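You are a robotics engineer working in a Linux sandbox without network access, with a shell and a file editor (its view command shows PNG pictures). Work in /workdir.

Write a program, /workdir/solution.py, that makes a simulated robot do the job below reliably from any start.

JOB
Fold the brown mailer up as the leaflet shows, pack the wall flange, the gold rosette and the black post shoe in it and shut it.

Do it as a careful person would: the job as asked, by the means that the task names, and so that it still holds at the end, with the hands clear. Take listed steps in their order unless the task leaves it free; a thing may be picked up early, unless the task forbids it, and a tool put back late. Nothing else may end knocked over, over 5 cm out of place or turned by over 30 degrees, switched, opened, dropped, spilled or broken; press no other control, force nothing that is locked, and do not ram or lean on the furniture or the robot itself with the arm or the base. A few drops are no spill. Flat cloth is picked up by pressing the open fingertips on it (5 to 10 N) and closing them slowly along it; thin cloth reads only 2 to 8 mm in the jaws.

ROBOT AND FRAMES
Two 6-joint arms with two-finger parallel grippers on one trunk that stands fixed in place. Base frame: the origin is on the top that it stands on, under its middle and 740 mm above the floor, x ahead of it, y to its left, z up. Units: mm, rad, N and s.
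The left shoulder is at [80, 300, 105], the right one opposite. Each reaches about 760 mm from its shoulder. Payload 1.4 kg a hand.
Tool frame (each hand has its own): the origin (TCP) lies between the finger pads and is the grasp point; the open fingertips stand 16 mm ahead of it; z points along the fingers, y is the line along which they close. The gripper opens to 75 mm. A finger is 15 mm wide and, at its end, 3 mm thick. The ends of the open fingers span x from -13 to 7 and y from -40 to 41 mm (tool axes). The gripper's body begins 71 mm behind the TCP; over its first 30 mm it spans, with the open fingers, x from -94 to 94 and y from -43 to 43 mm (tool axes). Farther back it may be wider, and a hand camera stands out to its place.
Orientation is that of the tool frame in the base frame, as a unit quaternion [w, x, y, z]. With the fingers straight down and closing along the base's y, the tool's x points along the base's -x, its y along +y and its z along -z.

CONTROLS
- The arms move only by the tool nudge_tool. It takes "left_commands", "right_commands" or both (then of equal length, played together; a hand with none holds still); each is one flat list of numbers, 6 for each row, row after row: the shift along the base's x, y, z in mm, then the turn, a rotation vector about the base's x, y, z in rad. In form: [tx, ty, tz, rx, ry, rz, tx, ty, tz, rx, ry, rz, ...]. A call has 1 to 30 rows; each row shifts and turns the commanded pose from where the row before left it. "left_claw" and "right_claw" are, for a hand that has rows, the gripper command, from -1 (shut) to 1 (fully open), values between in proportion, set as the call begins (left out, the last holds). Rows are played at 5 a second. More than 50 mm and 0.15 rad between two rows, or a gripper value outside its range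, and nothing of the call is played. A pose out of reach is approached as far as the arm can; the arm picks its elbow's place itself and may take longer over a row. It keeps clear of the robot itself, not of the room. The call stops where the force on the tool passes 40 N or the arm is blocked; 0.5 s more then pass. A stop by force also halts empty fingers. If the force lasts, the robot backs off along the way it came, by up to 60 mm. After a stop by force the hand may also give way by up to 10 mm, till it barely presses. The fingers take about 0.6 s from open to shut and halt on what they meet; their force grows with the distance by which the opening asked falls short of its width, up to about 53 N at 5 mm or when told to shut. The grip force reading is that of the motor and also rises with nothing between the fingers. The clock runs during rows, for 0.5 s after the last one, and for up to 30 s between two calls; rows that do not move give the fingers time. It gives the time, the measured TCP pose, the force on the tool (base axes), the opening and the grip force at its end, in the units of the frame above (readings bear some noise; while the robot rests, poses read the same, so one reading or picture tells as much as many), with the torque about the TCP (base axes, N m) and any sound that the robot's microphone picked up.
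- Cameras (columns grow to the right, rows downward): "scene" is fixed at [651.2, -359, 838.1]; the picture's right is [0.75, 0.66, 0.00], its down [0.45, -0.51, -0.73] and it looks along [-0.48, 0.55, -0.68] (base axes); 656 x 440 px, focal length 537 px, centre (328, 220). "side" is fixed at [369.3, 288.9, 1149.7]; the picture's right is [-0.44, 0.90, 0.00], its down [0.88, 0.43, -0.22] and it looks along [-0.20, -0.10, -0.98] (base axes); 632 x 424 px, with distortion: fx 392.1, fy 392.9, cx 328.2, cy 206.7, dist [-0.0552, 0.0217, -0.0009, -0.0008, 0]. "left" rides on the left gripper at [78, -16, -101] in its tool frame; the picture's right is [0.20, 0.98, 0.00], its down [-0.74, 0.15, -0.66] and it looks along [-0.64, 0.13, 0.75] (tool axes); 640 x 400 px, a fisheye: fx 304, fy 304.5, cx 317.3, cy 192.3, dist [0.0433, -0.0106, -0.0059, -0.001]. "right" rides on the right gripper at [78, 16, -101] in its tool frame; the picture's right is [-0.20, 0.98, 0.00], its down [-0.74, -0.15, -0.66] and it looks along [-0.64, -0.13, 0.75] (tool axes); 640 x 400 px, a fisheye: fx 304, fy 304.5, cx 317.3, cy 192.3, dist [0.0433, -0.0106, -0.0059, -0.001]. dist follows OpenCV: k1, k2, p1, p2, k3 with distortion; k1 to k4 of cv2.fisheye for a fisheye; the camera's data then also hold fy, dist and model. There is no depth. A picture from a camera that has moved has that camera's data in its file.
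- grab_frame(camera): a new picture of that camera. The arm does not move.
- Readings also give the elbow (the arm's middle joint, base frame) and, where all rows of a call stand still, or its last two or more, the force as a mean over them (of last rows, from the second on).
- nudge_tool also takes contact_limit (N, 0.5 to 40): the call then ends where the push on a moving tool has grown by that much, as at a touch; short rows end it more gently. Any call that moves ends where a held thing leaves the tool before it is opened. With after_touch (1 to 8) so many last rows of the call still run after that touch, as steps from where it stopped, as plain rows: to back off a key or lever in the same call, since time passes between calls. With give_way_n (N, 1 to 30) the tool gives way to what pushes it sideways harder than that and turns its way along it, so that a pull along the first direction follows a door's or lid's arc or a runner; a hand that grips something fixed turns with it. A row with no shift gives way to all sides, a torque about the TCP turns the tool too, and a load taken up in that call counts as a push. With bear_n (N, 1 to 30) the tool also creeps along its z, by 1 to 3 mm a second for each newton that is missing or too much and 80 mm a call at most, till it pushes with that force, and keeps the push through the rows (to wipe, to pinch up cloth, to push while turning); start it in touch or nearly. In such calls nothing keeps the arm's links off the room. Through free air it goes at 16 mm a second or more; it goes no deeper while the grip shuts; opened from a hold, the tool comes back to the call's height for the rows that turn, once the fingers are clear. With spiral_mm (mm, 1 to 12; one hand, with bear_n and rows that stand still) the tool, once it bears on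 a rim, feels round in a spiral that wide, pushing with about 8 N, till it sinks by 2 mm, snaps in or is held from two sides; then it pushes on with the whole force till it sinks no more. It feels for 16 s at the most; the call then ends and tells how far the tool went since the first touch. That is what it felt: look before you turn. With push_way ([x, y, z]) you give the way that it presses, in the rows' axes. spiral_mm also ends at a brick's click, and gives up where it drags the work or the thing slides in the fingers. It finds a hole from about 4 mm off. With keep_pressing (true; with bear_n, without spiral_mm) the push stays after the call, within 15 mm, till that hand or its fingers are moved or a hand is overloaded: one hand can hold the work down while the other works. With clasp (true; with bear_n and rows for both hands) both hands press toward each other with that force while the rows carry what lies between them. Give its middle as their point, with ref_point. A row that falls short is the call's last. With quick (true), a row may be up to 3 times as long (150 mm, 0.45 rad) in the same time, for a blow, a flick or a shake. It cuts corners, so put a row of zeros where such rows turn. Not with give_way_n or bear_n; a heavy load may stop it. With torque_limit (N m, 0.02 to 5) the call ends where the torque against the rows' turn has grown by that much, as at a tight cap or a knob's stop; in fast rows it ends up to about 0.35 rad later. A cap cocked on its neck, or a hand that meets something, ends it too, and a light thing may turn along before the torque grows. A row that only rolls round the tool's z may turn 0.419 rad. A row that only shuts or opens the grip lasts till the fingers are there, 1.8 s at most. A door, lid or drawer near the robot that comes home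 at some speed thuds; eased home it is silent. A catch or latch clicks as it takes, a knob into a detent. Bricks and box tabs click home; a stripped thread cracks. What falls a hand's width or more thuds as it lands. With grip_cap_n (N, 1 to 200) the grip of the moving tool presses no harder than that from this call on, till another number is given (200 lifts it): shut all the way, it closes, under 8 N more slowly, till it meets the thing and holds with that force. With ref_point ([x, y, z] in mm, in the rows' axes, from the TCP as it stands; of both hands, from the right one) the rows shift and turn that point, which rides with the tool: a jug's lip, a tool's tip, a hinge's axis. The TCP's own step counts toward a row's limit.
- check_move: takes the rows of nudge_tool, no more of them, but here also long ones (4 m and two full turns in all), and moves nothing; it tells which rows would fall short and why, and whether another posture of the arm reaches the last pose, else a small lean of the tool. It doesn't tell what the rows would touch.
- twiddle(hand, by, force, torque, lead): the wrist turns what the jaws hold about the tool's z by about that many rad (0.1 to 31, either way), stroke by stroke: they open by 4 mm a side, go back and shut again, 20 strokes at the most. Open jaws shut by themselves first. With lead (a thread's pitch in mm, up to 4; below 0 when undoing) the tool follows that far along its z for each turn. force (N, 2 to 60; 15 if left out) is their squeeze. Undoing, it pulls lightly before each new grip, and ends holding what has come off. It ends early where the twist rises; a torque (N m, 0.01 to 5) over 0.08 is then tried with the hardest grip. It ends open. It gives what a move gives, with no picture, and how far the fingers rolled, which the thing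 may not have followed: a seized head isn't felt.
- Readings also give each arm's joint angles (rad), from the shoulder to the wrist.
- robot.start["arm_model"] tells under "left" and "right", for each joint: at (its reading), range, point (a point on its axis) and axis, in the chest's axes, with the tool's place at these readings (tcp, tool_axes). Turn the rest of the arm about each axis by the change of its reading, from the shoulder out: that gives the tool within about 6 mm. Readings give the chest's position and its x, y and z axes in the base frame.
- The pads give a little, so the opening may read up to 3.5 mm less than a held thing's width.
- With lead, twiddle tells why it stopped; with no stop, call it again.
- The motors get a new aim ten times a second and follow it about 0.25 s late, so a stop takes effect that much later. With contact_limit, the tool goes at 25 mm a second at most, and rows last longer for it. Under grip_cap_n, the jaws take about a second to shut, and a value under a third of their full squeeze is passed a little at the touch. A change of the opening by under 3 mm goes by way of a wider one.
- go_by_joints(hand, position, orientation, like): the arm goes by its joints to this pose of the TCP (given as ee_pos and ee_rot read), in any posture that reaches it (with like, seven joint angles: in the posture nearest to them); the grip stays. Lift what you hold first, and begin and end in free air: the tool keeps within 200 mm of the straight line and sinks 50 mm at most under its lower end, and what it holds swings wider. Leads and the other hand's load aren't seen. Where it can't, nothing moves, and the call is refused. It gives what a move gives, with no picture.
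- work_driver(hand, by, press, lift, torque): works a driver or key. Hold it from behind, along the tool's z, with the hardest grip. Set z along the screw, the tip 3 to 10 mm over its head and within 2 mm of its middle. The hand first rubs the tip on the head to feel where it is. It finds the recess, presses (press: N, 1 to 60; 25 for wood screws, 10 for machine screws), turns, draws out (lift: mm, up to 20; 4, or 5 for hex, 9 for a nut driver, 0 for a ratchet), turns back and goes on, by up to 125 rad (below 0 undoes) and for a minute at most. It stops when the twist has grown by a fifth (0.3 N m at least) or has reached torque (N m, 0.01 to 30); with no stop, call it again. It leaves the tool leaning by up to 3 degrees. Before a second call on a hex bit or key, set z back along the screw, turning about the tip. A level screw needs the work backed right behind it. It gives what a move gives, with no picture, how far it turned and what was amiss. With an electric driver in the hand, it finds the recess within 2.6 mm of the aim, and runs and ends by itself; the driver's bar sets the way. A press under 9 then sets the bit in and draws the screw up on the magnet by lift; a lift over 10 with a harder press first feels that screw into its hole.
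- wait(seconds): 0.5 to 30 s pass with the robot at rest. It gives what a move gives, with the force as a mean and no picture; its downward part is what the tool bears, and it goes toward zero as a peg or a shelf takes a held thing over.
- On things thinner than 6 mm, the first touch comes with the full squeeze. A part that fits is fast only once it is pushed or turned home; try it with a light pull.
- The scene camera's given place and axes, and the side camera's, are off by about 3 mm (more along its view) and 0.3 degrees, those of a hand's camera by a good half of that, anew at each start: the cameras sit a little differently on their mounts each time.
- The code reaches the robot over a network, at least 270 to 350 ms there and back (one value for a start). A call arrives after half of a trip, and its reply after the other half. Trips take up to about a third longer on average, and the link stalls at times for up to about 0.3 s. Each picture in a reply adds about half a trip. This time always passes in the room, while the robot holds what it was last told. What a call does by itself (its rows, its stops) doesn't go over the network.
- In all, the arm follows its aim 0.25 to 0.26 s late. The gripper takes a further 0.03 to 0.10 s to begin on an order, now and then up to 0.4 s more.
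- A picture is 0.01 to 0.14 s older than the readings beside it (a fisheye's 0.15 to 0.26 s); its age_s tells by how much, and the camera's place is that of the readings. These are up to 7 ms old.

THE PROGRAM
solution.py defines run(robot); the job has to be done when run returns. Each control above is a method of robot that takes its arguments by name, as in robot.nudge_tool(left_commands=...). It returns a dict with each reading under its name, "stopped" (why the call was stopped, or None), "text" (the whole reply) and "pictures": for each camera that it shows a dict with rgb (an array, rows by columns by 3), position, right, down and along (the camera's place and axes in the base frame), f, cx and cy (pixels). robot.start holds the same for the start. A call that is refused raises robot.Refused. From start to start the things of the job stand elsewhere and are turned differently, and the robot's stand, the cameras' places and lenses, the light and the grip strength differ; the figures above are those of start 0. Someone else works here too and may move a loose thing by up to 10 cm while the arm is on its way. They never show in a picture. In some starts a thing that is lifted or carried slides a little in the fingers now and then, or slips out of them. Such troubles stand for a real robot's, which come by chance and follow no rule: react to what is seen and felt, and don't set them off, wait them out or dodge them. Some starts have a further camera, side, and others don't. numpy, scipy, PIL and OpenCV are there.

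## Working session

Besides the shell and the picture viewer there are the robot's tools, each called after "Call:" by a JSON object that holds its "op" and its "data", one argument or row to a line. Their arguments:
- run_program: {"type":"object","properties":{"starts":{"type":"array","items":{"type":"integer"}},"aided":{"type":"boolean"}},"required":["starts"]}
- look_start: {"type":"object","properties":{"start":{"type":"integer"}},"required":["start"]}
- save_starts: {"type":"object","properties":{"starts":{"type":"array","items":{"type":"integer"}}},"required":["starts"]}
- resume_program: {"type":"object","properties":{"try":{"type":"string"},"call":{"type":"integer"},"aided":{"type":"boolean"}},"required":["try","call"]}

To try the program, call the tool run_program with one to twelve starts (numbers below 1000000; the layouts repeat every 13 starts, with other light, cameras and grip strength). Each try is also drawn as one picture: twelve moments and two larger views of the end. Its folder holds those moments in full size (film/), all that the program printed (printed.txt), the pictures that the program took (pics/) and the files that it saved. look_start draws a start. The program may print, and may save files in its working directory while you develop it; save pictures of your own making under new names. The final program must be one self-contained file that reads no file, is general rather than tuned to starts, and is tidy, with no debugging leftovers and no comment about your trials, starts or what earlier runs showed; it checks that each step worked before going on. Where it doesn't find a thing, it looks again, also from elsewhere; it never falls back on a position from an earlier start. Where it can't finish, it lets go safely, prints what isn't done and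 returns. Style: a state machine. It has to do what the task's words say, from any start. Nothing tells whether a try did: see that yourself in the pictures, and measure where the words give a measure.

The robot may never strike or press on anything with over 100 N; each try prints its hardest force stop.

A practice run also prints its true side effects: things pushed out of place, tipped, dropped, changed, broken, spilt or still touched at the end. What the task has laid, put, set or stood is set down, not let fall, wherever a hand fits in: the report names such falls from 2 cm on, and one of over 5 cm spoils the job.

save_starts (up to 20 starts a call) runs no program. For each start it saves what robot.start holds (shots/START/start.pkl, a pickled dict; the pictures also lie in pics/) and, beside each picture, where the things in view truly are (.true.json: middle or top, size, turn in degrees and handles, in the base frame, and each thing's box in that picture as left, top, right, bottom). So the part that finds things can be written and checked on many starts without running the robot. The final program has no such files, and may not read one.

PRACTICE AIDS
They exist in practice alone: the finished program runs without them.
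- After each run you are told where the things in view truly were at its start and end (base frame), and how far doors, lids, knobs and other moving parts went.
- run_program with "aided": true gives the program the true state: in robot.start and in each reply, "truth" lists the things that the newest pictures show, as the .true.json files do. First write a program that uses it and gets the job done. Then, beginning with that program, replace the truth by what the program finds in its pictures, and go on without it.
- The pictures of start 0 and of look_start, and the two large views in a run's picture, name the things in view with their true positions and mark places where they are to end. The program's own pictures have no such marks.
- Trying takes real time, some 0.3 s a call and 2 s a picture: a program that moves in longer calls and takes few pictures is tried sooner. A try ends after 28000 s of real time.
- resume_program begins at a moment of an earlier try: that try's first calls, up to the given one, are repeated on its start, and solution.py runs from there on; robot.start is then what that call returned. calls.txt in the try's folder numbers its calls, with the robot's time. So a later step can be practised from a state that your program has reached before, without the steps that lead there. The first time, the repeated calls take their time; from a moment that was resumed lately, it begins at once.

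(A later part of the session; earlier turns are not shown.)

```bash
cd /workdir; cat dev/h3.py; grep -nE '^(!!|END|STOP|CRASH|##|>)' runs/082_start14301/log.txt | tail -40 | cut -c1-220
```

```text
"""dev harness for the whole program: logging, estimate against truth, pickles for resuming"""
import sys,traceback,os
os.environ['OMP_NUM_THREADS']='1'; os.environ['OPENBLAS_NUM_THREADS']='1'
sys.path.insert(0,'/workdir/dev')
from d import *
import d
cv2.setNumThreads(1)
LOG=open('log.txt','w'); T0=time.time()
def log(*a): print(*a,file=LOG,flush=True)
class Stop(BaseException): pass
def tips(j,h):
    a=j.body.arms[h]; B=np.eye(4) if j.world.place is None else j.world.pose; P=inverse(B)@a.pose; t=carry(P,np.array([[0,a.opening/2,0],[0,-a.opening/2,0]]))
    f=lambda v,d=0:','.join(f'{x:.{d}f}' for x in v)
    return f"{h[0].upper()} ({f(t[0,:2])},{t[0,2]:.1f})({f(t[1,:2])},{t[1,2]:.1f}) u({f(-P[:3,2],2).replace('0.','.')}) F({f(B[:3,:3].T@a.force)}) w{a.opening:.1f} g{j.body.reply.get(h+'_grip_force',0):.0f}"
def desc(ch): return ' | '.join(f'{w.hand} m{w.merit:.0f} '+' '.join(short(v) if k=='name' else f'{k}={v:.0f}' for k,v in w.how.items() if k=='name' or np.isscalar(v) and k not in('opening','approach','thickness','span','part'))+f' {w.poses[1][:3,3].round()}' for w in ch)
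def callers():
    f=sys._getframe(); N=[]
    while f:
        if '/src/' in f.f_code.co_filename and 'm5_body' not in f.f_code.co_filename or f.f_code.co_name in('travel','park'): N.append(f.f_code.co_name)
        f=f.f_back
    return '<'.join(N[:2])
class Spy:
    def __init__(s,r): s.r=r; s.n=0; s.start=dict(r.start); s.Refused=r.Refused; s.last=r.start; s.true=World(); s.seen=set(); s.tilt=0; s.job=None; s.tt={}; s.take(r.start)
    def take(s,r):
        T=r.get('truth') or []; s.seen|=note(s.true,T)
        for t in T:
            s.tt[t['name']]=t
            if t['name']=='brown mailer': s.tilt=t['tilt']
    def __getattr__(s,n):
        def f(**k):
            if time.time()-T0>s.limit: raise Stop('wall time')
            r=getattr(s.r,n)(**k); s.n+=1; s.text=r['text']
            if 'left_ee_pos' in r: s.last=r
            if n=='nudge_tool':
                s.seen=set()
                ex={a:str(b)[:110] for a,b in r.items() if b and('out of reach' in a or a=='stopped' or 'sound' in a or 'heard' in a)}
                b=s.job.body; c=b.clicks; b.read(r); b.clicks=c; log('  .',s.n,callers(),*[tips(s.job,h) for h in HANDS if h+'_commands' in k],ex or '')
            if n=='check_move' and 'fall short' in r['text']: log('  .',s.n,r['text'][:300])
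            if n=='grab_frame':
                c=k['camera']; p=r['pictures'][c]; s.take(r)
                pickle.dump(dict(cam=c,tag=callers(),pic=p,truth=r.get('truth'),read={a:b for a,b in s.last.items() if a not in('pictures','truth','text')}),open(f'p{s.n:03d}.pkl','wb'))
            return r
        return f
def state(j,tag):
    w,t=j.world,S.true
    if w.place is None: return
    free=free_hinges(w.angles); A=[]
    for n in HINGES:
        a=w.angles[n]
        if n in S.seen and abs(a-t.angles[n])>4 and (n in free or abs(a-t.angles[n])>12): A.append(f'{short(n)}={a:.0f}/{t.angles[n]:.0f}!')
        elif abs(a)>3 and n in free: A.append(f'{short(n)}={a:.0f}'+('' if n in S.seen else '?'))
    e='' if 'base' not in S.seen else 'err %.0f,%.0f,%.1f'%(*(w.place-t.place)[:2],wrap(w.place[2]-t.place[2]))
    log(f"  = {S.n} t{S.last['time_s']:.0f} {tag} ({w.place[0]:.0f},{w.place[1]:.0f},{wrap(w.place[2]):.0f})",e,f'TILT {S.tilt}' if abs(S.tilt)>2 else '',*A)
def wrapm(cls,name,after):
    old=getattr(cls,name)
    def f(s,*a,**k):
        r=old(s,*a,**k); after(s,r,*a,**k); return r
    setattr(cls,name,f)
def _upd(s,views,ranges,places=None,old=Tracker.update):
    before=list(ranges); t=time.process_time(); snap=(s.state,s.covariance.copy(),dict(ranges),S.n)
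    ok=old(s,views,ranges,places); am,tot=s.support(views,1.5)
    log('  u',S.n,''.join(v.camera.name[:2] for v in views),'ok' if ok else 'FAIL','search' if places is not None else '',f'{tot:.0f}/{am:.0f}',[short(n) for n in before] or '','left',[short(n) for n in ranges] or '',f'{time.process_time()-t:.1f}s')
    pickle.dump(snap,open(f'u{S.n:03d}{"s" if places is not None else ""}.pkl','wb'))
    return ok
def _fp(views,name,spots,old=d.find_part):
    spot,fit=old(views,name,spots); t=S.true.parts.get(name)
    log('  p',S.n,''.join(v.camera.name[:2] for v in views),name,spot,f'{fit:.2f}','' if t is None else f'err {spot-t}'); return spot,fit
wrapm(Eyes,'look',lambda s,r,*a:state(S.job,'look'))
wrapm(Eyes,'survey',lambda s,r,**k:(state(S.job,'survey'),log('  cal',*[f'{np.degrees(a.offsets[:6])} {a.offsets[6:]}' for a in s.body.arms.values()])))
def _rt(s,r,hand,goal):
    q=[s.arms[hand].q]+r; m=s.free_margin(hand,np.vstack([q[0]]+[along(a,b,np.arange(1,31)/30) for a,b in zip(q,q[1:])]))
    if m.min()<min(0,m[0]-4,m[-1]-4): log('!! ROUTE',S.n,hand,f'{m[0]:.0f} {m.min():.0f} {m[-1]:.0f}')
wrapm(Planner,'route',_rt)
class J(Job):
    def advance(s):
        r=s.body.robot; s.body.robot=None; rep=s.body.reply; s.body.reply={k:v for k,v in rep.items() if k not in('pictures',)}; s.undo=[]
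        pickle.dump(s,open(f'j{S.n:03d}.pkl','wb')); s.body.robot=r
        if s.state!=getattr(s,'old',None): log('##',S.n,s.state.name,f"t{S.last['time_s']:.0f} wall{time.time()-T0:.0f} cpu{time.process_time():.0f}"); s.old=s.state
        if s.state.name==S.until: raise Stop('until')
        if 30<abs(S.tilt): raise Stop('tipped')
        super().advance()
    def attempt(s,run,ways,sweep=()):
        if isinstance(run,partial): P=run.args[0][-1]; log('>',S.n,'slide',ways[0].hand,short(ways[0].how.get('name','wall')),f'({P[0]:.0f},{P[1]:.0f},{wrap(P[2]):.0f})')
        else: log('>',S.n,run.__name__,f'{s.body.planner.rate([[x] for x in ways],s.world.place[None])[0][0]:.0f}',desc(ways))
        super().attempt(run,ways,sweep)
def main(robot,limit=1500,until=None,setbacks=14,resume=None,hook=None):
    global S
    d.print=lambda *a:log('!!',S.n,*a); Tracker.update=_upd; d.find_part=_fp
    S=Spy(robot); S.limit=limit; S.until=until; d.MOST_SETBACKS=setbacks
    start=int(os.getcwd().split('start')[-1].split('_')[0])
    if robot.start['time_s']<1: j=J(S)
    else:
        f=resume[start]; f=f'/workdir/runs/{f[0]:03d}_start{start}/j{f[1]:03d}.pkl'; j=pickle.load(open(f,'rb')); j.body.robot=S; S.n=resume[start][1]; S.last=j.body.reply; j.old=None; j.setbacks=0; j.visits.clear()
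    S.job=j
    try:
        if hook: hook(j)
        j.run()
    except Stop as e: log('STOP',e)
    except Exception as e: log('CRASH',traceback.format_exc()[-1500:])
    log('END',S.n,j.state.name,f"t{S.last['time_s']:.0f} wall{time.time()-T0:.0f} cpu{time.process_time():.0f} setbacks {j.setbacks} rss{__import__('resource').getrusage(0).ru_maxrss//1000}")
201:> 247 raise_back_wall 19 left m17 LBe lean=44 swing=70 up=35 [-95.  86.  34.]
221:## 271 STATION t594 wall699 cpu86
222:> 271 slide left front (225,0,-90)
234:## 284 EARS t620 wall727 cpu89
235:> 284 fold_front_ear 13 right m11 RFe last=80 [128. -67.  41.] | left m25  [-185.    0.    3.]
255:> 310 fold_front_ear 20 right m17 RFe last=151 [119. -35.  43.] | left m25  [-215.    0.    3.]
274:> 335 prise 14 left m12 Li roll=34 [-212.    0.    3.]
281:!! 342 Setback in folding in the front ears: a move was stopped.
289:> 352 fold_front_ear 13 left m11 LFe last=80 [-127.  -72.   40.] | right m25  [185.   0.   3.]
311:> 380 fold_front_ear 20 left m17 LFe last=151 [-119.  -36.   43.] | right m25  [215.   0.   3.]
333:> 408 prise 13 right m12 Ri roll=34 [212.   0.   3.]
347:> 426 prise 11 left m12 Li roll=34 [-212.    0.    3.]
362:## 445 SIDE_WALLS t917 wall1128 cpu112
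363:> 445 roll_in 14 left m13 s=-1 [-252.   38.    6.] | right m13 RBe lean=52 swing=90 up=50 [95. 66. 52.]
425:!! 508 Setback in rolling in the side walls: the tabs did not click home.
437:> 523 roll_in 13 left m11 s=-1 [-149.   16.   78.] | right m15 RBe lean=52 swing=90 up=50 [95. 64. 53.]
470:> 561 roll_in 7 right m11 s=1 [252.  38.   6.] | left m6  [-95. -15.  44.]
500:## 594 STATION t1190 wall1469 cpu127
501:## 594 PACK t1190 wall1470 cpu128
502:> 594 pack 22 left m19 tilt=36 [40. 21. 57.]
520:> 613 pack 19 left m17 tilt=40 [-41.  22.  57.]
537:> 631 pack 21 left m18 tilt=14 [  0. -15.  47.]
555:## 650 LID_FLAPS t1312 wall1585 cpu142
556:> 650 fold_lid_flap 10 left m11 tuck last=98 lid=-9 [-56.  79. 213.] | right m18  [95. 10. 44.]
581:> 683 fold_lid_flap 11 right m10 Rw last=95 lid=-0 [125.  70. 134.] | left m23  [-95. -15.  44.]
606:> 714 fold_lid_flap 6 left m7 Lw last=95 lid=-9 [-125.   71.  134.] | right m5  [ 95. -15.  44.]
635:## 749 WINGS t1503 wall1905 cpu159
636:> 749 bring_wings_in 24 right m20 Rw tilt=50 skew=15 [110.  67. 153.] | left m20 Lw tilt=50 skew=15 [-110.   67.  153.]
652:> 772 slide left wall (153,-10,-92)
668:> 789 bring_wings_in 24 right m20 Rw tilt=50 skew=15 [110.  68. 153.] | left m20 Lw tilt=50 skew=15 [-110.   68.  153.]
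685:!! 814 Setback in bringing the wings in: there is no way to bring the wings in.
689:!! 818 Setback in bringing the wings in: there is no way to bring the wings in.
693:!! 822 Setback in bringing the wings in: there is no way to bring the wings in.
697:!! 826 Setback in bringing the wings in: there is no way to bring the wings in.
701:!! 830 Setback in bringing the wings in: there is no way to bring the wings in.
705:!! 834 Setback in bringing the wings in: there is no way to bring the wings in.
709:!! 838 Setback in bringing the wings in: there is no way to bring the wings in.
713:!! 842 Setback in bringing the wings in: there is no way to bring the wings in.
718:!! 846 Stopped: too much went wrong in bringing the wings in. Not done: bringing the wings in; shutting the lid; checking that the mailer stays shut
719:END 846 WINGS t1722 wall2260 cpu233 setbacks 11 rss948
```

```bash
cd /workdir; cat src/m2_mailer.py; cat dev/tr.py; cat F
```

```text
# -------------------------------------------------------------------------------------- mailer
# The mailer's own axes: the origin is under the middle of its base, y points to the lid, z up.

CARD = 3.0


@dataclass
class Panel:
    """A convex piece of the blank, hinged to its parent; out points from the hinge across the piece."""
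    parent: str
    hinge: np.ndarray
    out: np.ndarray
    outline: np.ndarray

    def __post_init__(self):
        self.hinge, self.out = vec(*self.hinge, CARD / 2), vec(*self.out, 0)
        self.axis = cross(self.out, EZ)
        ring = np.array(self.outline, float)
        edges = np.roll(ring, -1, 0) - ring
        if (ring[:, 0] * edges[:, 1] - ring[:, 1] * edges[:, 0]).sum() < 0:
            ring = ring[::-1]
            edges = np.roll(ring, -1, 0) - ring
        self.outline = ring
        self.normals = edges[:, ::-1] * (1, -1) / norm(edges)[:, None]
        self.reach = (self.normals * ring).sum(1)

    def covers(self, point):
        return (self.normals @ point < self.reach).all()


def cut_blank():
    def strip(half, near, far):
        return [(-half, near), (half, near), (half, far), (-half, far)]

    tuck = [(82.5, 237.3), (82.5, 281), (79.8, 291), (72.5, 298.3), (62.5, 301)]
    panels = {"base": Panel("", (0, 0), (0, 1), strip(98.2, -56.5, 56.5)),
              "front": Panel("base", (0, -56.5), (0, -1), strip(95, -56.5, -127)),
              "back": Panel("base", (0, 56.5), (0, 1), strip(95, 56.5, 127.5)),
              "lid": Panel("back", (0, 127.5), (0, 1), strip(87, 127.5, 237.3)),
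              "tuck": Panel("lid", (0, 237.3), (0, 1), tuck + [(-x, y) for x, y in tuck[::-1]])}
    ear = np.array([(95, 59.5), (143, 59.5), (147, 63), (147, 108.5), (123, 123.5), (95, 125.5)])
    wing = np.array([(87, 130.5), (97, 132), (108, 136.5), (120, 144), (127, 150), (140, 165), (149, 177.5),
                     (149, 208), (87, 229.5)])
    for s in (1, -1):
        def side(parent, near, far, half_near, half_far):
            return Panel(parent, (s * near, 0), (s, 0), [(s * near, -half_near), (s * far, -half_far),
                                                         (s * far, half_far), (s * near, half_near)])

        panels["front ear", s] = Panel("front", (s * 95, -86), (s, 0), ear * (s, -1))
        panels["back ear", s] = Panel("back", (s * 95, 86), (s, 0), ear * (s, 1))
        panels["wing", s] = Panel("lid", (s * 87, 193), (s, 0), wing * (s, 1))
        panels["outer", s] = side("base", 98.2, 169.2, 57.5, 57.5)
        panels["top", s] = side(("outer", s), 169.2, 176, 53, 53)
        panels["inner", s] = side(("top", s), 176, 245, 53, 48)
    return panels


PANELS = cut_blank()
HINGES = [name for name in PANELS if name != "base"]


def kind(name):
    return name if isinstance(name, str) else name[0]


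def unfold(angles):
    """For each panel, the pose that takes it from the flat blank to where these hinge angles put it."""
    return panel_poses(tuple(angles[name] for name in HINGES))


@lru_cache(500)
def panel_poses(angles):
    poses = {"base": np.eye(4)}
    for name, angle in zip(HINGES, angles):
        panel = PANELS[name]
        poses[name] = poses[panel.parent] @ turn(panel.axis, angle, panel.hinge)
    return poses


def card_gap(angles, centres, radii, skip=()):
    """The least gap between spheres, given in the mailer's axes, and its panels."""
    points, gap = np.ascontiguousarray(centres.reshape(-1, 3).T), 1e6
    for name, pose in unfold(angles).items():
        if name not in skip:
            panel, local = PANELS[name], pose[:3, :3].T @ (points - pose[:3, 3:])
            beyond = (panel.normals @ local[:2] - panel.reach[:, None]).max(0, initial=0)
            gap = np.minimum(gap, beyond ** 2 + (local[2] - CARD / 2) ** 2)
    return (np.sqrt(gap).reshape(centres.shape[:-1]) - radii).min(-1) - CARD / 2


def card_points(angles):
    """Points along all edges of the mailer, in its own axes."""
    points = []
    for name, pose in unfold(angles).items():
        ring = PANELS[name].outline
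        for a, b in zip(ring, np.roll(ring, -1, 0)):
            n = int(norm(b - a) // 45) + 1
            points.append(carry(pose, along(vec(*a, CARD / 2), vec(*b, CARD / 2), np.arange(n) / n)))
    return np.vstack(points)


def side_wall(s):
    """The panels that make up a finished side wall."""
    return [(part, s) for part in ("outer", "top", "inner", "front ear", "back ear")]


def is_locked(angles, s):
    return angles["outer", s] > 80 and angles["top", s] + angles["inner", s] > 170


def free_hinges(angles):
    return [name for name in HINGES if not any(is_locked(angles, s) and name in side_wall(s) for s in (1, -1))]


def set_after(held):
    """The angle to which a crease springs back after being held at an angle."""
    return 0.63 * (held - 8)


def held_for(rest):
    return rest / 0.63 + 8


# --------------------------------------------------------------------------------------- parts

@dataclass
class Part:
    """A round fitting whose outer wall is as high as rim."""
    width: float
    height: float
    rim: float
    circles: list       # the radius and height of its round edges
    berth: tuple        # where it goes in the mailer


FLANGE, ROSETTE, SHOE = "wall flange", "gold rosette", "black post shoe"
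PARTS = {FLANGE: Part(54, 17, 10, [(27, 8), (21, 13), (12.5, 17)], (43, 21)),
         ROSETTE: Part(50, 17, 8, [(25, 6), (20, 9), (14, 12)], (-44, 22)),
         SHOE: Part(48, 16, 14, [(24, 14), (24, 3), (12, 16)], (0, -15))}
BOARD = vec(110, 260, 15)       # the board that they lie on, in a row
"""true hinge angles in a run's pictures: tr.py run start from to"""
from d import *
def truth(run,s,a,b):
    for f in sorted(glob.glob(f'/workdir/runs/{run:03d}_start{s}/p[0-9]*.pkl')):
        n=int(os.path.basename(f)[1:-4])
        if a<=n<=b:
            p=pickle.load(open(f,'rb')); w=World(); seen=note(w,p['truth'] or []); yield n,p,w,seen
if __name__=='__main__':
    for n,p,w,seen in truth(*map(int,sys.argv[1:5])): print(n,p['cam'][:2],w.place if 'base' in seen else '',fmt({k:v for k,v in w.angles.items() if k in seen}))
#!/bin/bash
cd /workdir; W=${W:-260} ./L $@ | grep -v "^---" | sed 's/<attempt//; s/^  . //; s/: the force on the tool passed its limit/ F/; s/(the readings are from.*//; s/, approached as far as the arm can//' | if [ -n "$U" ]; then cat; else sed 's/ u([^)]*)//g'; fi
```

```bash
cd /workdir; sed -n 630,690p runs/082_start14301/log.txt | cut -c1-260; ./R dev/tr.py 82 14301 745 815
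```

```text
  . 741 back_off<let_go R (118,-22,82.3)(82,-22,81.6) u(-.02,.00,1.00) F(2,1,-2) w35.8 g0 
  . 744 travel<view_of L (-92,-82,190.9)(-60,-31,235.2) u(-.72,-.14,.68) F(0,-1,-2) w74.7 g0 
  . 745 travel<view_of L (-94,-81,195.5)(-61,-29,238.8) u(-.72,-.12,.69) F(2,0,-1) w74.7 g0 
  u 749 lerilescsi ok  1187/1398 ['Lw'] left  1.7s
  = 749 t1503 look (213,-9,-91) err -7,3,-0.4  front=90 back=84 tuck=55 Rw=53 Lw=55
## 749 WINGS t1503 wall1905 cpu159
> 749 bring_wings_in 24 right m20 Rw tilt=50 skew=15 [110.  67. 153.] | left m20 Lw tilt=50 skew=15 [-110.   67.  153.]
  . 750 travel<park R (413,121,166.7)(446,106,166.5) u(-.21,-.44,.87) F(0,1,1) w35.8 g0 
  . 751 travel<park R (415,125,146.3)(447,109,146.0) u(-.18,-.38,.91) F(1,1,1) w35.8 g0 
  . 752 travel<park R (415,130,150.2)(446,114,150.1) u(-.19,-.38,.91) F(1,-2,-2) w35.8 g0 
  . 753 travel<approach L (-160,47,151.4)(-134,90,161.7) u(-.66,.22,.72) F(1,-2,-0) w51.8 g0 
  u 754 le ok  95/140  left  0.1s
  . 756 travel<approach R (134,95,159.3)(160,51,148.6) u(.66,.22,.72) F(-1,1,1) w51.8 g0 
  u 757 ri ok  120/137  left  0.1s
  . 759 bring_wings_in<attempt L (-125,46,149.6)(-99,90,159.2) u(-.66,.23,.72) F(-1,2,1) w51.8 g0 R (96,91,156.6)(122,47,146.8) u(.66,.23,.71) F(-0,1,-1) w51.8 g0 
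  . 760 bring_wings_in<attempt L (-102,-4,88.4)(-62,-2,122.3) u(-.57,-.46,.68) F(-1,2,0) w52.0 g0 R (62,1,121.5)(102,-1,87.8) u(.56,-.47,.68) F(-1,2,1) w51.8 g0 
  . 761 bring_wings_in<attempt L (-99,1,95.0)(-57,-4,125.9) u(-.54,-.56,.63) F(-2,1,5) w52.0 g0 R (63,-6,110.6)(105,-1,81.6) u(.51,-.54,.67) F(0,1,1) w51.8 g0 
  . 763 bring_wings_in<attempt L (-174,25,127.7)(-131,37,154.2) u(-.51,-.07,.86) F(1,0,0) w51.9 g0 R (134,39,151.5)(176,28,124.7) u(.52,-.07,.85) F(-1,0,-1) w51.8 g0 
  . 766 travel<view_of R (68,16,184.3)(129,-15,153.2) u(.56,.34,.75) F(1,1,-0) w74.9 g0 
  u 770 rileriscsi FAIL  -587/970 ['lid', 'Rw', 'Lw'] left ['lid', 'Rw', 'Lw'] 3.6s
  u 772 rileriscsiscsi ok search 1210/1517 ['lid', 'Rw', 'Lw'] left  7.6s
  = 772 t1546 look (99,-10,-92) err -8,3,0.2  front=87? back=84 tuck=55 Rw=53 Lw=55
> 772 slide left wall (153,-10,-92)
  . 773 travel<park R (390,262,150.2)(458,229,149.6) u(-.18,-.38,.91) F(-0,2,2) w74.9 g0 
  . 774 travel<park R (390,255,150.1)(457,222,149.7) u(-.18,-.38,.91) F(-0,2,1) w74.9 g0 
  . 775 travel<approach L (-78,7,93.5)(-114,7,93.4) u(-.00,.01,1.00) F(1,-0,0) w35.8 g0 
  u 776 le ok  72/134  left  0.1s
  . 778 get_round<take_hold L (-76,7,48.4)(-112,7,48.2) u(-.01,.01,1.00) F(2,0,1) w35.8 g0 
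  . 779 pinch<take_hold L (-90,9,46.6)(-99,8,46.6) u(-.00,.00,1.00) F(0,-0,-0) w9.0 g35 
  . 780 pinch<take_hold L (-90,8,46.6)(-99,8,46.6) u(-.00,.00,1.00) F(0,1,1) w8.9 g40 
  . 781 slide<attempt L (-95,59,46.9)(-104,59,46.9) u(-.00,.00,1.00) F(0,-1,0) w8.9 g40 
  . 782 let_go<slide L (-79,8,46.0)(-115,8,46.1) u(.00,.01,1.00) F(0,0,0) w35.9 g0 
  . 783 back_off<let_go L (-81,8,91.8)(-116,8,91.8) u(.00,.01,1.00) F(0,-1,-1) w35.9 g0 
  . 785 travel<view_of L (-140,-29,194.0)(-91,2,241.3) u(-.71,.07,.70) F(0,0,0) w75.0 g0 
  . 786 travel<view_of L (-120,-4,240.5)(-97,56,279.0) u(-.86,.01,.51) F(0,-0,-1) w75.0 g0 
  . 787 travel<view_of L (-115,-1,242.8)(-93,59,283.0) u(-.87,-.01,.49) F(-2,1,0) w75.0 g0 
  u 789 lele ok  378/536  left  0.3s
  = 789 t1598 look (149,-9,-93) err -7,2,0.3  front=89 back=84 tuck=52 Rw=52 Lw=51
> 789 bring_wings_in 24 right m20 Rw tilt=50 skew=15 [110.  68. 153.] | left m20 Lw tilt=50 skew=15 [-110.   68.  153.]
  . 790 travel<approach L (-155,48,152.3)(-129,92,163.4) u(-.68,.22,.70) F(-1,-1,-1) w51.8 g0 
  u 791 le ok  96/148  left  0.1s
  . 793 travel<approach R (134,89,157.6)(161,45,147.5) u(.66,.23,.72) F(1,2,0) w51.8 g0 
  u 794 ri ok  125/141  left  0.1s
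  . 796 bring_wings_in<attempt L (-121,48,153.7)(-95,91,164.5) u(-.67,.22,.71) F(-2,2,1) w51.8 g0 R (99,85,156.8)(125,41,147.3) u(.65,.24,.72) F(2,-0,-1) w51.8 g0 
  . 797 bring_wings_in<attempt L (-96,4,97.3)(-61,10,134.9) u(-.60,-.48,.64) F(-3,3,1) w51.8 g0 R (65,4,128.5)(101,-3,91.8) u(.59,-.47,.66) F(2,2,0) w51.8 g0 
  . 798 bring_wings_in<attempt L (-95,9,103.3)(-54,5,135.5) u(-.55,-.58,.60) F(-4,3,6) w51.9 g1 R (57,-6,125.5)(98,-2,94.3) u(.54,-.57,.63) F(3,2,3) w51.8 g0 
  . 800 bring_wings_in<attempt L (-173,26,128.6)(-130,37,155.9) u(-.52,-.07,.85) F(0,0,-0) w52.0 g0 R (134,31,152.4)(177,20,126.0) u(.51,-.07,.86) F(-0,1,0) w51.8 g0 
  . 803 travel<view_of R (69,11,181.9)(130,-19,151.1) u(.55,.35,.76) F(0,1,-1) w74.8 g0 
  . 804 travel<view_of R (66,14,183.6)(128,-16,152.9) u(.55,.37,.75) F(-1,-0,-2) w74.8 g0 
  u 808 rileriscsi FAIL  -402/1005 ['lid', 'Rw', 'Lw'] left ['lid', 'Rw', 'Lw'] 3.2s
  u 810 rileriscsiscsi ok search 965/1251 ['lid', 'Rw', 'Lw'] left  6.8s
  = 810 t1630 look (101,-8,-94) err -6,3,-0.3  front=91? back=91? lid=9 tuck=54 Rw=53 Lw=57
  . 812 travel<view_of R (57,69,217.1)(112,40,175.3) u(.67,.40,.62) F(-1,-2,-1) w74.8 g0 
  u 814 riri ok  160/295  left  0.2s
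  = 814 t1651 look (100,-8,-94) err -7,3,-0.4  front=92? back=92? lid=8 tuck=53 Rw=53 Lw=57
!! 814 Setback in bringing the wings in: there is no way to bring the wings in.
  . 816 travel<view_of L (-61,5,240.9)(-3,42,271.9) u(-.59,.28,.76) F(-1,-2,-2) w74.9 g0 
  u 818 lele ok  235/287  left  0.3s
  = 818 t1658 look (100,-8,-95) err -7,3,-0.6  front=90 back=91 lid=8 tuck=54 Rw=53 Lw=57
!! 818 Setback in bringing the wings in: there is no way to bring the wings in.
  . 820 travel<view_of R (56,69,216.6)(112,41,174.9) u(.67,.40,.62) F(0,0,-0) w74.8 g0 
747 le [220. -12. -91.] front=91 back=84 tuck=54 RBe=90 Rw=53 Ro=90 Rt=86 Ri=94 Lw=54 Lt=88
748 sc [220. -12. -91.] front=91 back=84 tuck=54 RBe=90 Rw=53 Ro=90 Rt=86 Ri=94 Lw=54 Lt=88
749 si [220. -12. -91.] front=91 back=84 tuck=54 RBe=90 Rw=53 Ro=90 Rt=86 Ri=94 Lw=54 Lt=88
754 le [220. -12. -91.] front=91 back=84 tuck=54 Rw=53 LFe=90 LBe=90 Lw=54 Lo=90 Lt=88 Li=91
757 ri [220. -12. -91.] tuck=54 RBe=90 Rw=53 Ro=90 Rt=86 Ri=94 LBe=90 Lw=54 Lo=90 Lt=88
764 ri [107. -13. -92.] lid=1 tuck=53 RBe=90 Rw=52 Ro=90 Rt=86 Ri=94 LBe=90 Lw=54 Lo=90 Lt=88
765 le [107. -13. -92.] lid=1 tuck=53 RBe=90 Rw=52 Ro=90 Rt=86 Ri=94 LBe=90 Lw=54 Lo=90 Lt=88
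768 ri [107. -13. -92.] back=84 lid=1 tuck=53 RBe=90 Rw=52 Ro=90 Rt=86 Ri=94 LBe=90 Lw=54 Lt=88
769 sc [107. -13. -92.] back=84 lid=1 tuck=53 RBe=90 Rw=52 Ro=90 Rt=86 Ri=94 LBe=90 Lw=54 Lt=88
770 si [107. -13. -92.] back=84 lid=1 tuck=53 RBe=90 Rw=52 Ro=90 Rt=86 Ri=94 LBe=90 Lw=54 Lo=90 Lt=88
771 sc [107. -13. -92.] back=84 lid=1 tuck=53 RBe=90 Rw=52 Ro=90 Rt=86 Ri=94 LBe=90 Lw=54 Lo=90 Lt=88
772 si [107. -13. -92.] back=84 lid=1 tuck=53 RBe=90 Rw=52 Ro=90 Rt=86 Ri=94 LBe=90 Lw=54 Lo=90 Lt=88
776 le [107. -13. -92.] front=91 back=84 lid=1 tuck=53 Rw=52 Rt=86 Ri=94 LBe=90 Lw=54 Lo=90 Lt=88 Li=91
784 le [156. -11. -93.] front=91 back=84 tuck=53 Rt=86 Ri=94 LBe=90 Lw=52 Lo=90 Lt=87 Li=92
789 le [156. -11. -93.] front=91 back=84 tuck=53 Rw=52 Rt=86 Ri=94 Lw=52 Lo=90 Lt=87 Li=92
791 le [156. -11. -93.] front=91 back=84 tuck=53 Rw=52 Rt=86 LBe=90 Lw=52 Lo=90 Lt=87 Li=92
794 ri [156. -11. -93.] tuck=53 RBe=90 Rw=52 Ro=90 Rt=86 Ri=94 LBe=90 Lw=52 Lo=90 Lt=87
801 ri [107. -11. -94.] lid=8 Rw=54 Ro=90 Rt=95 Ri=85 LFe=90 LBe=90 Lw=57 Lo=90 Lt=95 Li=85
802 le [107. -11. -94.] lid=8 RBe=90 Rw=54 Ro=90 Rt=95 Ri=85 LBe=90 Lw=57 Lo=90 Lt=95 Li=85
806 ri [107. -11. -94.] lid=8 tuck=52 RBe=90 Rw=54 Ro=90 Rt=95 Ri=85 Lw=57 Lo=90 Lt=95 Li=85
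807 sc [107. -11. -94.] lid=8 tuck=52 RBe=90 Rw=54 Ro=90 Rt=95 Ri=85 Lw=57 Lo=90 Lt=95 Li=85
808 si [107. -11. -94.] lid=8 tuck=52 RBe=90 Rw=54 Ro=90 Rt=95 Ri=85 Lw=57 Lo=90 Lt=95 Li=85
809 sc [107. -11. -94.] lid=8 tuck=52 RBe=90 Rw=54 Ro=90 Rt=95 Ri=85 Lw=57 Lo=90 Lt=95 Li=85
810 si [107. -11. -94.] lid=8 tuck=52 RBe=90 Rw=54 Ro=90 Rt=95 Ri=85 Lw=57 Lo=90 Lt=95 Li=85
811 ri [107. -11. -94.] lid=8 tuck=52 RBe=90 Rw=54 Ro=90 Rt=95 Ri=85 Lw=57 Lo=90 Lt=95 Li=85
814 ri [107. -11. -94.] lid=8 tuck=52 RBe=90 Rw=54 Ro=90 Rt=95 Ri=85 Lw=57 Lo=90 Lt=95 Li=85
815 le [107. -11. -94.] lid=8 tuck=52 RBe=90 Rw=54 Ro=90 Rt=95 Ri=85 Lw=57 Lo=90 Lt=95 Li=85
```

```bash
cd /workdir; for s in 14300 14302 14303 14304 14305 14306 14307 14309 14311 14312; do echo == $s; grep -B2 -A12 'bring_wings_in' runs/082_start$s/log.txt | grep -E '^> .*bring|^  = |bring_wings_in<' | cut -c1-250; done
```

```text
== 14300
  = 705 t1475 look (178,-6,-87) err -2,1,0.6  front=87 back=83 tuck=54 Rw=54 Lw=54
> 705 bring_wings_in 19 right m16 Rw tilt=50 skew=25 [111.  67. 158.] | left m20 Lw tilt=50 skew=15 [-110.   66.  153.]
  . 715 bring_wings_in<attempt L (-126,45,146.8)(-100,88,159.3) u(-.67,.19,.72) F(-1,1,-1) w51.7 g0 R (98,88,167.6)(122,44,146.0) u(.73,.07,.68) F(1,3,2) w55.0 g0 
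  . 716 bring_wings_in<attempt L (-99,2,92.0)(-61,3,127.2) u(-.59,-.48,.65) F(-2,2,2) w51.7 g0 R (58,-6,135.5)(94,1,95.2) u(.69,-.47,.54) F(2,2,2) w55.1 g1 
  . 717 bring_wings_in<attempt L (-100,2,91.0)(-59,-4,121.5) u(-.55,-.56,.62) F(-1,2,0) w51.7 g0 R (55,-15,126.2)(96,1,92.3) u(.66,-.53,.54) F(2,2,4) w55.1 g1 
  . 719 bring_wings_in<attempt L (-175,26,126.3)(-133,37,153.8) u(-.53,-.08,.84) F(1,1,1) w51.7 g0 R (131,28,157.6)(173,22,122.9) u(.63,-.09,.77) F(-1,0,-1) w54.8 g0 
  = 726 t1521 look (160,-6,-87) err -1,0,0.0  front=86 back=86 lid=43 tuck=54 Rw=88 Lw=87
== 14302
  = 747 t1575 look (168,-4,-89) err 1,5,-0.6  front=88 back=83 tuck=56 Rw=54 Lw=55
> 747 bring_wings_in 19 right m16 Rw tilt=50 skew=25 [111.  66. 158.] | left m20 Lw tilt=50 skew=15 [-110.   65.  153.]
  . 756 bring_wings_in<attempt L (-123,45,145.9)(-97,88,157.4) u(-.66,.21,.73) F(-1,3,0) w51.8 g0 R (100,91,168.7)(124,47,147.1) u(.73,.07,.68) F(1,1,1) w54.9 g0 
  . 757 bring_wings_in<attempt L (-97,0,92.7)(-59,4,128.7) u(-.59,-.46,.67) F(-0,-0,-1) w52.1 g0 R (59,-3,138.0)(95,3,96.6) u(.70,-.46,.54) F(2,0,-1) w54.9 g0 
  . 758 bring_wings_in<attempt L (-99,-0,87.3)(-57,-6,117.5) u(-.53,-.55,.64) F(-0,-1,2) w52.1 g0 R (57,-13,123.9)(97,2,90.2) u(.65,-.52,.55) F(3,2,2) w54.9 g1 
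  . 760 bring_wings_in<attempt L (-174,24,124.7)(-131,35,151.2) u(-.51,-.07,.86) F(-0,2,1) w51.8 g0 R (132,31,157.9)(174,26,123.3) u(.62,-.10,.78) F(-1,-1,-1) w54.9 g0 
  = 767 t1622 look (158,-4,-88) err 2,4,-0.5  front=86 back=87 lid=42 tuck=55 Rw=87 Lw=87
== 14303
  = 634 t1336 look (216,2,-86) err -10,-0,0.4  front=87 back=84 tuck=55 Rw=55 Lw=53
> 634 bring_wings_in 19 right m16 Rw tilt=50 skew=25 [111.  68. 158.] | left m20 Lw tilt=50 skew=15 [-110.   67.  153.]
  . 641 bring_wings_in<attempt L (-122,44,143.2)(-96,87,153.9) u(-.66,.22,.72) F(-1,0,-0) w51.5 g0 R (100,92,164.1)(125,47,143.5) u(.73,.08,.68) F(1,2,1) w55.0 g0 
  . 642 bring_wings_in<attempt L (-97,-0,91.3)(-59,2,125.9) u(-.58,-.48,.66) F(2,-0,2) w51.6 g0 R (60,-5,133.2)(97,2,93.2) u(.69,-.48,.55) F(1,1,2) w55.1 g1 
  . 643 bring_wings_in<attempt L (-99,-0,87.4)(-57,-6,116.9) u(-.53,-.56,.64) F(1,2,2) w51.5 g0 R (58,-13,122.5)(99,3,89.3) u(.65,-.53,.55) F(-1,1,-1) w55.1 g0 
  . 645 bring_wings_in<attempt L (-173,23,122.7)(-130,34,149.1) u(-.51,-.07,.86) F(1,0,-0) w51.5 g0 R (133,28,156.6)(175,22,121.6) u(.63,-.10,.77) F(-0,-1,0) w55.1 g0 
  = 652 t1372 look (204,1,-84) err -10,-1,0.6  front=87 back=87 lid=43 tuck=54 Rw=93/88! Lw=87
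== 14304
  = 699 t1466 look (220,-3,-91) err -6,-1,-0.3  front=87 back=84 tuck=54 Rw=53 Lw=55
> 699 bring_wings_in 22 right m20 Rw tilt=50 skew=15 [110.  65. 153.] | left m20 Lw tilt=40 skew=25 [-110.   66.  157.]
  . 708 bring_wings_in<attempt L (-123,45,148.3)(-98,89,170.0) u(-.81,.17,.57) F(-0,-0,-2) w54.9 g0 R (98,85,159.4)(125,42,148.1) u(.66,.21,.72) F(1,-2,-1) w51.9 g0 
  . 709 bring_wings_in<attempt L (-93,4,98.9)(-58,-2,140.4) u(-.74,-.30,.59) F(-0,-0,-0) w54.9 g1 R (60,4,131.5)(98,1,95.6) u(.59,-.45,.66) F(-1,-0,-2) w52.0 g1 
  . 710 bring_wings_in<attempt L (-96,6,93.3)(-56,-11,126.4) u(-.67,-.39,.63) F(0,1,2) w54.9 g0 R (58,-5,121.0)(100,1,90.9) u(.53,-.55,.64) F(-0,2,1) w52.0 g1 
  . 712 bring_wings_in<attempt L (-174,25,126.2)(-132,30,161.2) u(-.64,.07,.76) F(-0,-1,0) w54.9 g0 R (133,36,154.5)(176,25,127.6) u(.52,-.07,.85) F(0,2,-0) w52.0 g0 
  = 719 t1511 look (199,-3,-92) err -6,-1,0.4  front=88? back=87? lid=41 tuck=54 Rw=88 Lw=87
== 14305
  = 730 t1497 look (226,3,-93) err -4,2,-0.0  front=87 back=83 tuck=56 Rw=55 Lw=55
> 730 bring_wings_in 23 right m20 Rw tilt=50 skew=15 [110.  66. 153.] | left m20 Lw tilt=40 skew=25 [-110.   67.  157.]
  . 738 bring_wings_in<attempt L (-122,45,145.4)(-97,90,166.1) u(-.80,.18,.57) F(-1,2,1) w54.9 g0 R (98,89,159.5)(124,46,148.4) u(.66,.21,.72) F(1,2,0) w52.1 g0 
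  . 739 bring_wings_in<attempt L (-94,4,96.1)(-57,-4,136.1) u(-.73,-.33,.61) F(0,2,3) w55.0 g1 R (59,3,128.0)(98,1,93.1) u(.58,-.48,.66) F(1,1,0) w51.9 g0 
  . 740 bring_wings_in<attempt L (-97,4,90.0)(-56,-12,123.3) u(-.67,-.39,.64) F(1,-1,2) w55.1 g1 R (57,-5,118.9)(99,-0,88.9) u(.53,-.55,.64) F(-0,0,2) w51.9 g0 
  . 742 bring_wings_in<attempt L (-174,23,123.2)(-132,28,157.9) u(-.64,.07,.77) F(1,-1,-0) w55.1 g0 R (132,35,152.6)(175,24,126.0) u(.51,-.06,.86) F(-1,1,0) w52.0 g0 
  = 749 t1540 look (204,2,-93) err -5,1,0.3  front=87 back=87 lid=41 tuck=54 Rw=88 Lw=87
== 14306
  = 663 t1455 look (180,-22,-92) err -10,3,-0.4  front=88 back=84 tuck=55 Rw=54 Lw=55
> 663 bring_wings_in 19 right m16 Rw tilt=50 skew=25 [111.  68. 158.] | left m20 Lw tilt=50 skew=15 [-110.   67.  153.]
  . 672 bring_wings_in<attempt L (-124,46,146.1)(-97,89,156.5) u(-.66,.23,.71) F(-1,0,-1) w51.9 g0 R (99,92,164.0)(123,47,143.4) u(.73,.09,.67) F(1,2,1) w55.1 g0 
  . 673 bring_wings_in<attempt L (-97,1,92.6)(-59,3,127.8) u(-.59,-.47,.66) F(-0,1,1) w51.9 g1 R (58,-7,135.4)(95,0,95.0) u(.69,-.47,.54) F(-1,2,3) w55.2 g1 
  . 674 bring_wings_in<attempt L (-99,1,89.8)(-57,-5,119.9) u(-.53,-.56,.64) F(-0,0,2) w51.9 g0 R (55,-16,124.9)(96,-0,91.1) u(.66,-.53,.54) F(1,2,2) w54.9 g0 
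  . 676 bring_wings_in<attempt L (-173,25,125.4)(-130,36,152.1) u(-.51,-.07,.86) F(1,0,0) w52.0 g0 R (131,27,157.2)(173,22,122.3) u(.63,-.09,.77) F(-0,-0,-0) w54.9 g0 
  = 683 t1501 look (164,-21,-94) err -9,2,0.1  front=87 back=87 lid=43 tuck=54 Rw=88 Lw=87
== 14307
  = 763 t1625 look (224,-11,-89) err 2,-4,0.6  front=88 back=85 tuck=55 Rw=54 Lw=54
> 763 bring_wings_in 19 right m16 Rw tilt=50 skew=25 [111.  69. 158.] | left m16 Lw tilt=50 skew=25 [-111.   69.  158.]
  . 771 bring_wings_in<attempt L (-123,47,148.3)(-99,92,167.3) u(-.73,.11,.67) F(-2,-1,-1) w54.9 g0 R (100,92,166.5)(124,46,147.6) u(.73,.11,.68) F(1,1,1) w55.0 g0 
  . 772 bring_wings_in<attempt L (-92,-5,94.5)(-60,-5,139.1) u(-.72,-.47,.51) F(-1,0,0) w54.9 g1 R (63,-4,137.6)(96,-4,93.3) u(.71,-.48,.52) F(0,-1,-0) w55.0 g1 
  . 773 bring_wings_in<attempt L (-97,-2,89.6)(-57,-18,123.3) u(-.66,-.52,.54) F(1,0,1) w54.9 g0 R (59,-17,121.0)(100,-1,87.9) u(.65,-.53,.55) F(2,0,1) w55.0 g0 
  . 775 bring_wings_in<attempt L (-173,22,123.5)(-131,28,159.0) u(-.63,-.10,.77) F(1,-1,-1) w55.3 g0 R (135,26,158.5)(177,21,123.7) u(.63,-.10,.77) F(-1,1,1) w55.0 g0 
  = 788 t1680 look (214,-12,-90) err 0,-3,-0.4  front=89? back=86 lid=51 tuck=52 Rw=87 Lw=87
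== 14309
  = 666 t1417 look (223,1,-91) err -3,2,-0.0  front=88 back=83 tuck=55 Rw=55 Lw=55
> 666 bring_wings_in 19 right m20 Rw tilt=50 skew=15 [110.  68. 153.] | left m16 Lw tilt=50 skew=25 [-111.   69.  158.]
  . 674 bring_wings_in<attempt L (-124,48,148.8)(-100,94,168.3) u(-.73,.10,.67) F(-1,1,-0) w54.9 g0 R (98,88,156.4)(124,44,147.2) u(.66,.24,.71) F(0,2,1) w51.9 g0 
  . 675 bring_wings_in<attempt L (-97,2,99.1)(-60,-5,139.0) u(-.69,-.47,.55) F(-0,1,-0) w54.7 g0 R (61,2,128.1)(99,-1,92.9) u(.58,-.48,.66) F(2,1,0) w52.1 g0 
  . 676 bring_wings_in<attempt L (-99,2,93.3)(-58,-13,126.6) u(-.65,-.53,.55) F(-1,1,0) w54.7 g0 R (58,-6,118.8)(99,-0,88.2) u(.54,-.55,.64) F(-1,1,0) w52.1 g1 
  . 678 bring_wings_in<attempt L (-174,24,124.7)(-132,30,159.1) u(-.62,-.09,.78) F(0,0,0) w54.7 g0 R (133,35,150.2)(176,23,123.5) u(.51,-.07,.86) F(1,1,0) w51.9 g0 
  = 685 t1461 look (206,-0,-92) err -2,2,-0.0  front=89? back=87 lid=42 tuck=55 Rw=88 Lw=87
== 14311
  = 845 t1732 look (226,-1,-90) err 4,-0,-0.0  front=87 back=85 tuck=55 Rw=54 Lw=54
> 845 bring_wings_in 19 right m16 Rw tilt=50 skew=25 [111.  70. 158.] | left m20 Lw tilt=40 skew=25 [-110.   70.  157.]
  . 854 bring_wings_in<attempt L (-123,47,145.3)(-98,92,164.0) u(-.81,.21,.55) F(-2,3,-0) w55.0 g0 R (100,90,165.0)(125,45,146.8) u(.73,.12,.67) F(1,1,-1) w55.0 g0 
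  . 855 bring_wings_in<attempt L (-94,-1,92.7)(-60,-3,135.8) u(-.76,-.30,.58) F(0,1,1) w55.2 g0 R (60,-6,137.5)(95,-4,94.5) u(.70,-.46,.54) F(1,0,0) w55.1 g1 
  . 856 bring_wings_in<attempt L (-100,2,86.1)(-58,-14,119.1) u(-.66,-.38,.65) F(-1,2,2) w55.2 g0 R (59,-18,121.8)(100,-2,88.4) u(.65,-.52,.56) F(1,1,2) w55.1 g0 
  . 858 bring_wings_in<attempt L (-175,22,122.0)(-133,27,156.7) u(-.64,.08,.76) F(0,-0,-1) w54.9 g0 R (132,25,156.9)(175,19,122.3) u(.63,-.09,.78) F(0,1,-1) w54.9 g0 
  = 865 t1775 look (218,-2,-90) err 4,-1,-0.1  front=87? back=85? lid=48 tuck=54 Rw=89 Lw=92
== 14312
  = 775 t1622 look (225,-6,-91) err -0,2,0.3  front=89 back=84 tuck=55 Rw=53 Lw=54
> 775 bring_wings_in 19 right m16 Rw tilt=50 skew=25 [111.  70. 158.] | left m20 Lw tilt=40 skew=25 [-110.   70.  157.]
  . 783 bring_wings_in<attempt L (-121,45,147.7)(-97,91,166.5) u(-.81,.21,.55) F(-1,3,1) w55.0 g0 R (99,92,163.7)(124,47,145.6) u(.72,.12,.68) F(0,2,-1) w54.8 g0 
  . 784 bring_wings_in<attempt L (-93,-3,94.3)(-60,-5,138.7) u(-.77,-.31,.56) F(-1,0,0) w55.1 g1 R (63,-3,136.7)(96,-3,93.1) u(.70,-.47,.53) F(1,0,-1) w54.8 g0 
  . 785 bring_wings_in<attempt L (-99,0,87.6)(-58,-16,120.9) u(-.67,-.37,.64) F(1,0,1) w55.1 g0 R (58,-15,122.3)(99,-0,89.3) u(.64,-.53,.56) F(-0,1,0) w54.8 g0 
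  . 787 bring_wings_in<attempt L (-174,20,122.9)(-132,25,158.0) u(-.64,.08,.76) F(0,-1,-1) w55.3 g0 R (133,29,157.1)(176,23,122.7) u(.62,-.09,.78) F(-0,2,1) w55.1 g0 
  = 795 t1669 look (214,-7,-90) err 1,1,0.0  front=89? back=87 lid=44 tuck=54? Rw=87 Lw=96/88!
```

```bash
cd /workdir; cat dev/x1.py | head -30; cat dev/ed.py; cat dev/d.py | head -60; cat solution.py
```

```text
import h3,os
from d import *
import d
log=h3.log
def T(j,s,tag=''):
    for c in('side','scene'):
        j.body.robot.grab_frame(camera=c)
    a=h3.S.true.angles; f=lambda n:f"{short(n)}={a[n]:.0f}{'' if n in h3.S.seen else '?'}"
    log('  T',h3.S.n,tag,*[f(n) for n in [('outer',s),('top',s),('inner',s),('front ear',s),('back ear',s),'front','back',('outer',-s),('top',-s),('inner',-s)]],h3.S.true.place)
def begin(j,keep=-2):
    w=j.world; step,ways,legs=j.body.planner.choose([roll_in_step(w,s) for s in(1,-1) if not is_locked(w.angles,s)],slide=False)
    way,holder=ways; body=j.body; hand=way.hand; s=way.how['s']; openings=way.how['openings']
    body.park(OTHER[holder.hand]); T(j,s,'start')
    if "name" in holder.how: lead(j, holder.hand, holder.how["name"], clasp(j, holder), {"back": 88.5}, press=6)
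    else: hold_down(j,holder)
    poses=approach(j,way,openings[0])
    legs=list(zip(openings[1:],[blend(a,b,4) for a,b in zip(poses,poses[1:-1])]))[:-1]
    for opening,alike in itertools.groupby(legs,key=lambda leg:leg[0]):
        body.move(hand,*[p for _,leg in alike for p in leg],opening=opening*(opening>10),step=20,grip_cap_n=60); T(j,s,f'o{opening}')
    return way,holder,poses,s
def A(j):
    way,holder,poses,s=begin(j); body=j.body; hand=way.hand; astride=poses[-2]
    body.move(hand,*blend(poses[-3],astride,4),opening=0,step=20,grip_cap_n=60); T(j,s,'shut')
    body.move(hand, *[raised(astride, -2)] * 3, opening=15); body.grip({hand:0},12); T(j,s,'light')
    for f in(27,33,38):
        body.play({hand:[body.aim_for(hand,Push(raised(astride,-9),-f*EZ,(13,0,-87)))]*5},step=10); T(j,s,f'press{f}')
    for o in(11,13,16,20):
        body.grip({hand:o}); T(j,s,f'open{o}')
    raise h3.Stop('end')
def probe(j):
import os; os.chdir('/workdir')
def sub(f,a,b,n=1):
    s=open(f).read(); assert s.count(a)>=1,(f,a); assert n==0 or s.count(a)==n,(f,a,s.count(a)); open(f,'w').write(s.replace(a,b))
def cut(f,a,b,new):
    s=open(f).read(); i=s.index(a); j=s.index(b,i) if b else len(s); open(f,'w').write(s[:i]+new+s[j:])
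H,M1,M2,M3,P,M4,M5,EY,M6,M7=['src/'+x for x in('m0_head.py','m1_arm.py','m2_mailer.py','m3_sight.py','m3b_parts.py','m4_plan.py','m5_body.py','m5_eyes.py','m6_ops.py','m7_job.py')]
"""offline data helpers"""
import sys,os,pickle,glob,time,json
sys.path.insert(0,'/workdir/dev')
from load import load
load(globals())
np.set_printoptions(precision=1,suppress=True,linewidth=200)
NAMES={'front wall':'front','back wall':'back','lid':'lid','tuck flap':'tuck'}
for w,s in (('left',-1),('right',1)):
    for a,b in (('front ear','front ear'),('back ear','back ear'),('outer wall','outer'),('wall top','top'),('inner wall','inner'),('lid wing','wing')): NAMES[w+' '+a]=(b,s)
def short(n): return n if isinstance(n,str) else ('R' if n[1]>0 else 'L')+{'front ear':'Fe','back ear':'Be','outer':'o','top':'t','inner':'i','wing':'w'}[n[0]]
def fmt(a,seen=None): return ' '.join(f"{short(n)}={v:.0f}{'' if seen is None or n in seen else '?'}" for n,v in a.items() if abs(v)>1)
def note(w,T):
    seen=set()
    for t in T:
        n=NAMES.get(t['name'].replace('brown mailer ',''))
        if n: w.angles[n]=t['now']; seen.add(n)
        if t['name'] in PARTS: w.parts[t['name']]=vec(*t['centre'][:2],t['foot_top_z'][0])
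        if t['name']=='brown mailer': w.place=vec(*t['centre'][:2],t['yaw']); seen.add('base')
        if t['name']=='order board': w.board=on_table([*t['centre'][:2],t['yaw']])
    return seen
def armsof(read,cal=None):
    arms={h:Arm(h) for h in HANDS}
    for hand,arm in arms.items():
        w,x,y,z=read[hand+"_ee_rot"]; tcp=frame(Rotation.from_quat([x,y,z,w]).as_matrix(),read[hand+"_ee_pos"])
        arm.q=arm.aim=backward(hand,tcp@TCP_TO_TIPS)[0]; arm.opening=read[hand+"_gripper_width"]
        if cal: arm.offsets=cal[hand].copy()
    return arms
def shot(n):
    s=pickle.load(open(f'/workdir/shots/{n}/start.pkl','rb')); w=World()
    for f in glob.glob(f'/workdir/shots/{n}/pics/*.true.json'): note(w,json.load(open(f))['things'])
    arms=armsof(s); V={}
    for c,p in s['pictures'].items(): V[c]=View(Camera(c,arms.get(c)),p,arms); V[c].rgb=p['rgb']
    return w,V,arms
def draw(v,place,angles,sc=2,slack=1,spheres=False,label=''):
    im=cv2.resize(v.rgb[:,:,::-1],None,fx=sc,fy=sc,interpolation=cv2.INTER_CUBIC)
    e=Edges(v,place,angles); s=e.support(slack)/e.weights
    for p,t,sd,x in zip(e.pixels,e.tangents,e.side,s):
        c=((0,255,0) if sd else (255,255,0)) if x>.2 else ((0,0,255) if sd else (255,0,255))
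        a,b=((p+.5+k*t)*sc-.5 for k in(-1,1)); cv2.line(im,tuple((a*16).astype(int)),tuple((b*16).astype(int)),c,1,cv2.LINE_AA,4)
    if spheres:
        for c,r in zip(*v.blockers): cv2.circle(im,tuple((v.pixels(c)*sc).astype(int)),int(r/norm(c)*v.focal[0]*sc),(255,128,0),1)
    cv2.putText(im,label,(5,20),0,.6,(255,255,255),2)
    return im
def sheet(ims,cols,out='/workdir/v/a.png',scale=1):
    H,W=max(i.shape[0] for i in ims),max(i.shape[1] for i in ims)
    ims=[np.pad(i,((0,H-i.shape[0]),(0,W-i.shape[1]),(0,0))) for i in ims]; ims+=[ims[0]*0]*(-len(ims)%cols)
    M=np.vstack([np.hstack(ims[i:i+cols]) for i in range(0,len(ims),cols)])
    cv2.imwrite(out,M if scale==1 else cv2.resize(M,None,fx=scale,fy=scale,interpolation=cv2.INTER_AREA))
def runviews(d,cal=None,sel=None):
    """views of a run, with shared cameras and arms; each has .n .tag .truth"""
    arms={h:Arm(h) for h in HANDS}; cams={}; V=[]
    if cal:
        for h in HANDS: arms[h].offsets=cal[h].copy()
    for f in sorted(glob.glob(d+'/p[0-9]*.pkl'),key=lambda f:int(os.path.basename(f)[1:-4])):
        n=int(os.path.basename(f)[1:-4])
        if sel and not sel(n): continue
        p=pickle.load(open(f,'rb'))
        for h,a in armsof(p['read']).items(): arms[h].q=a.q; arms[h].opening=a.opening
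        c=cams.setdefault(p['cam'],Camera(p['cam'],arms.get(p['cam'])))
        if cal and 'cam'+p['cam'] in cal: c.offsets=cal['cam'+p['cam']].copy()
import sys; sys.path.insert(0,'/workdir/dev')
import h3
def run(robot): h3.main(robot,limit=2700,setbacks=10)
```

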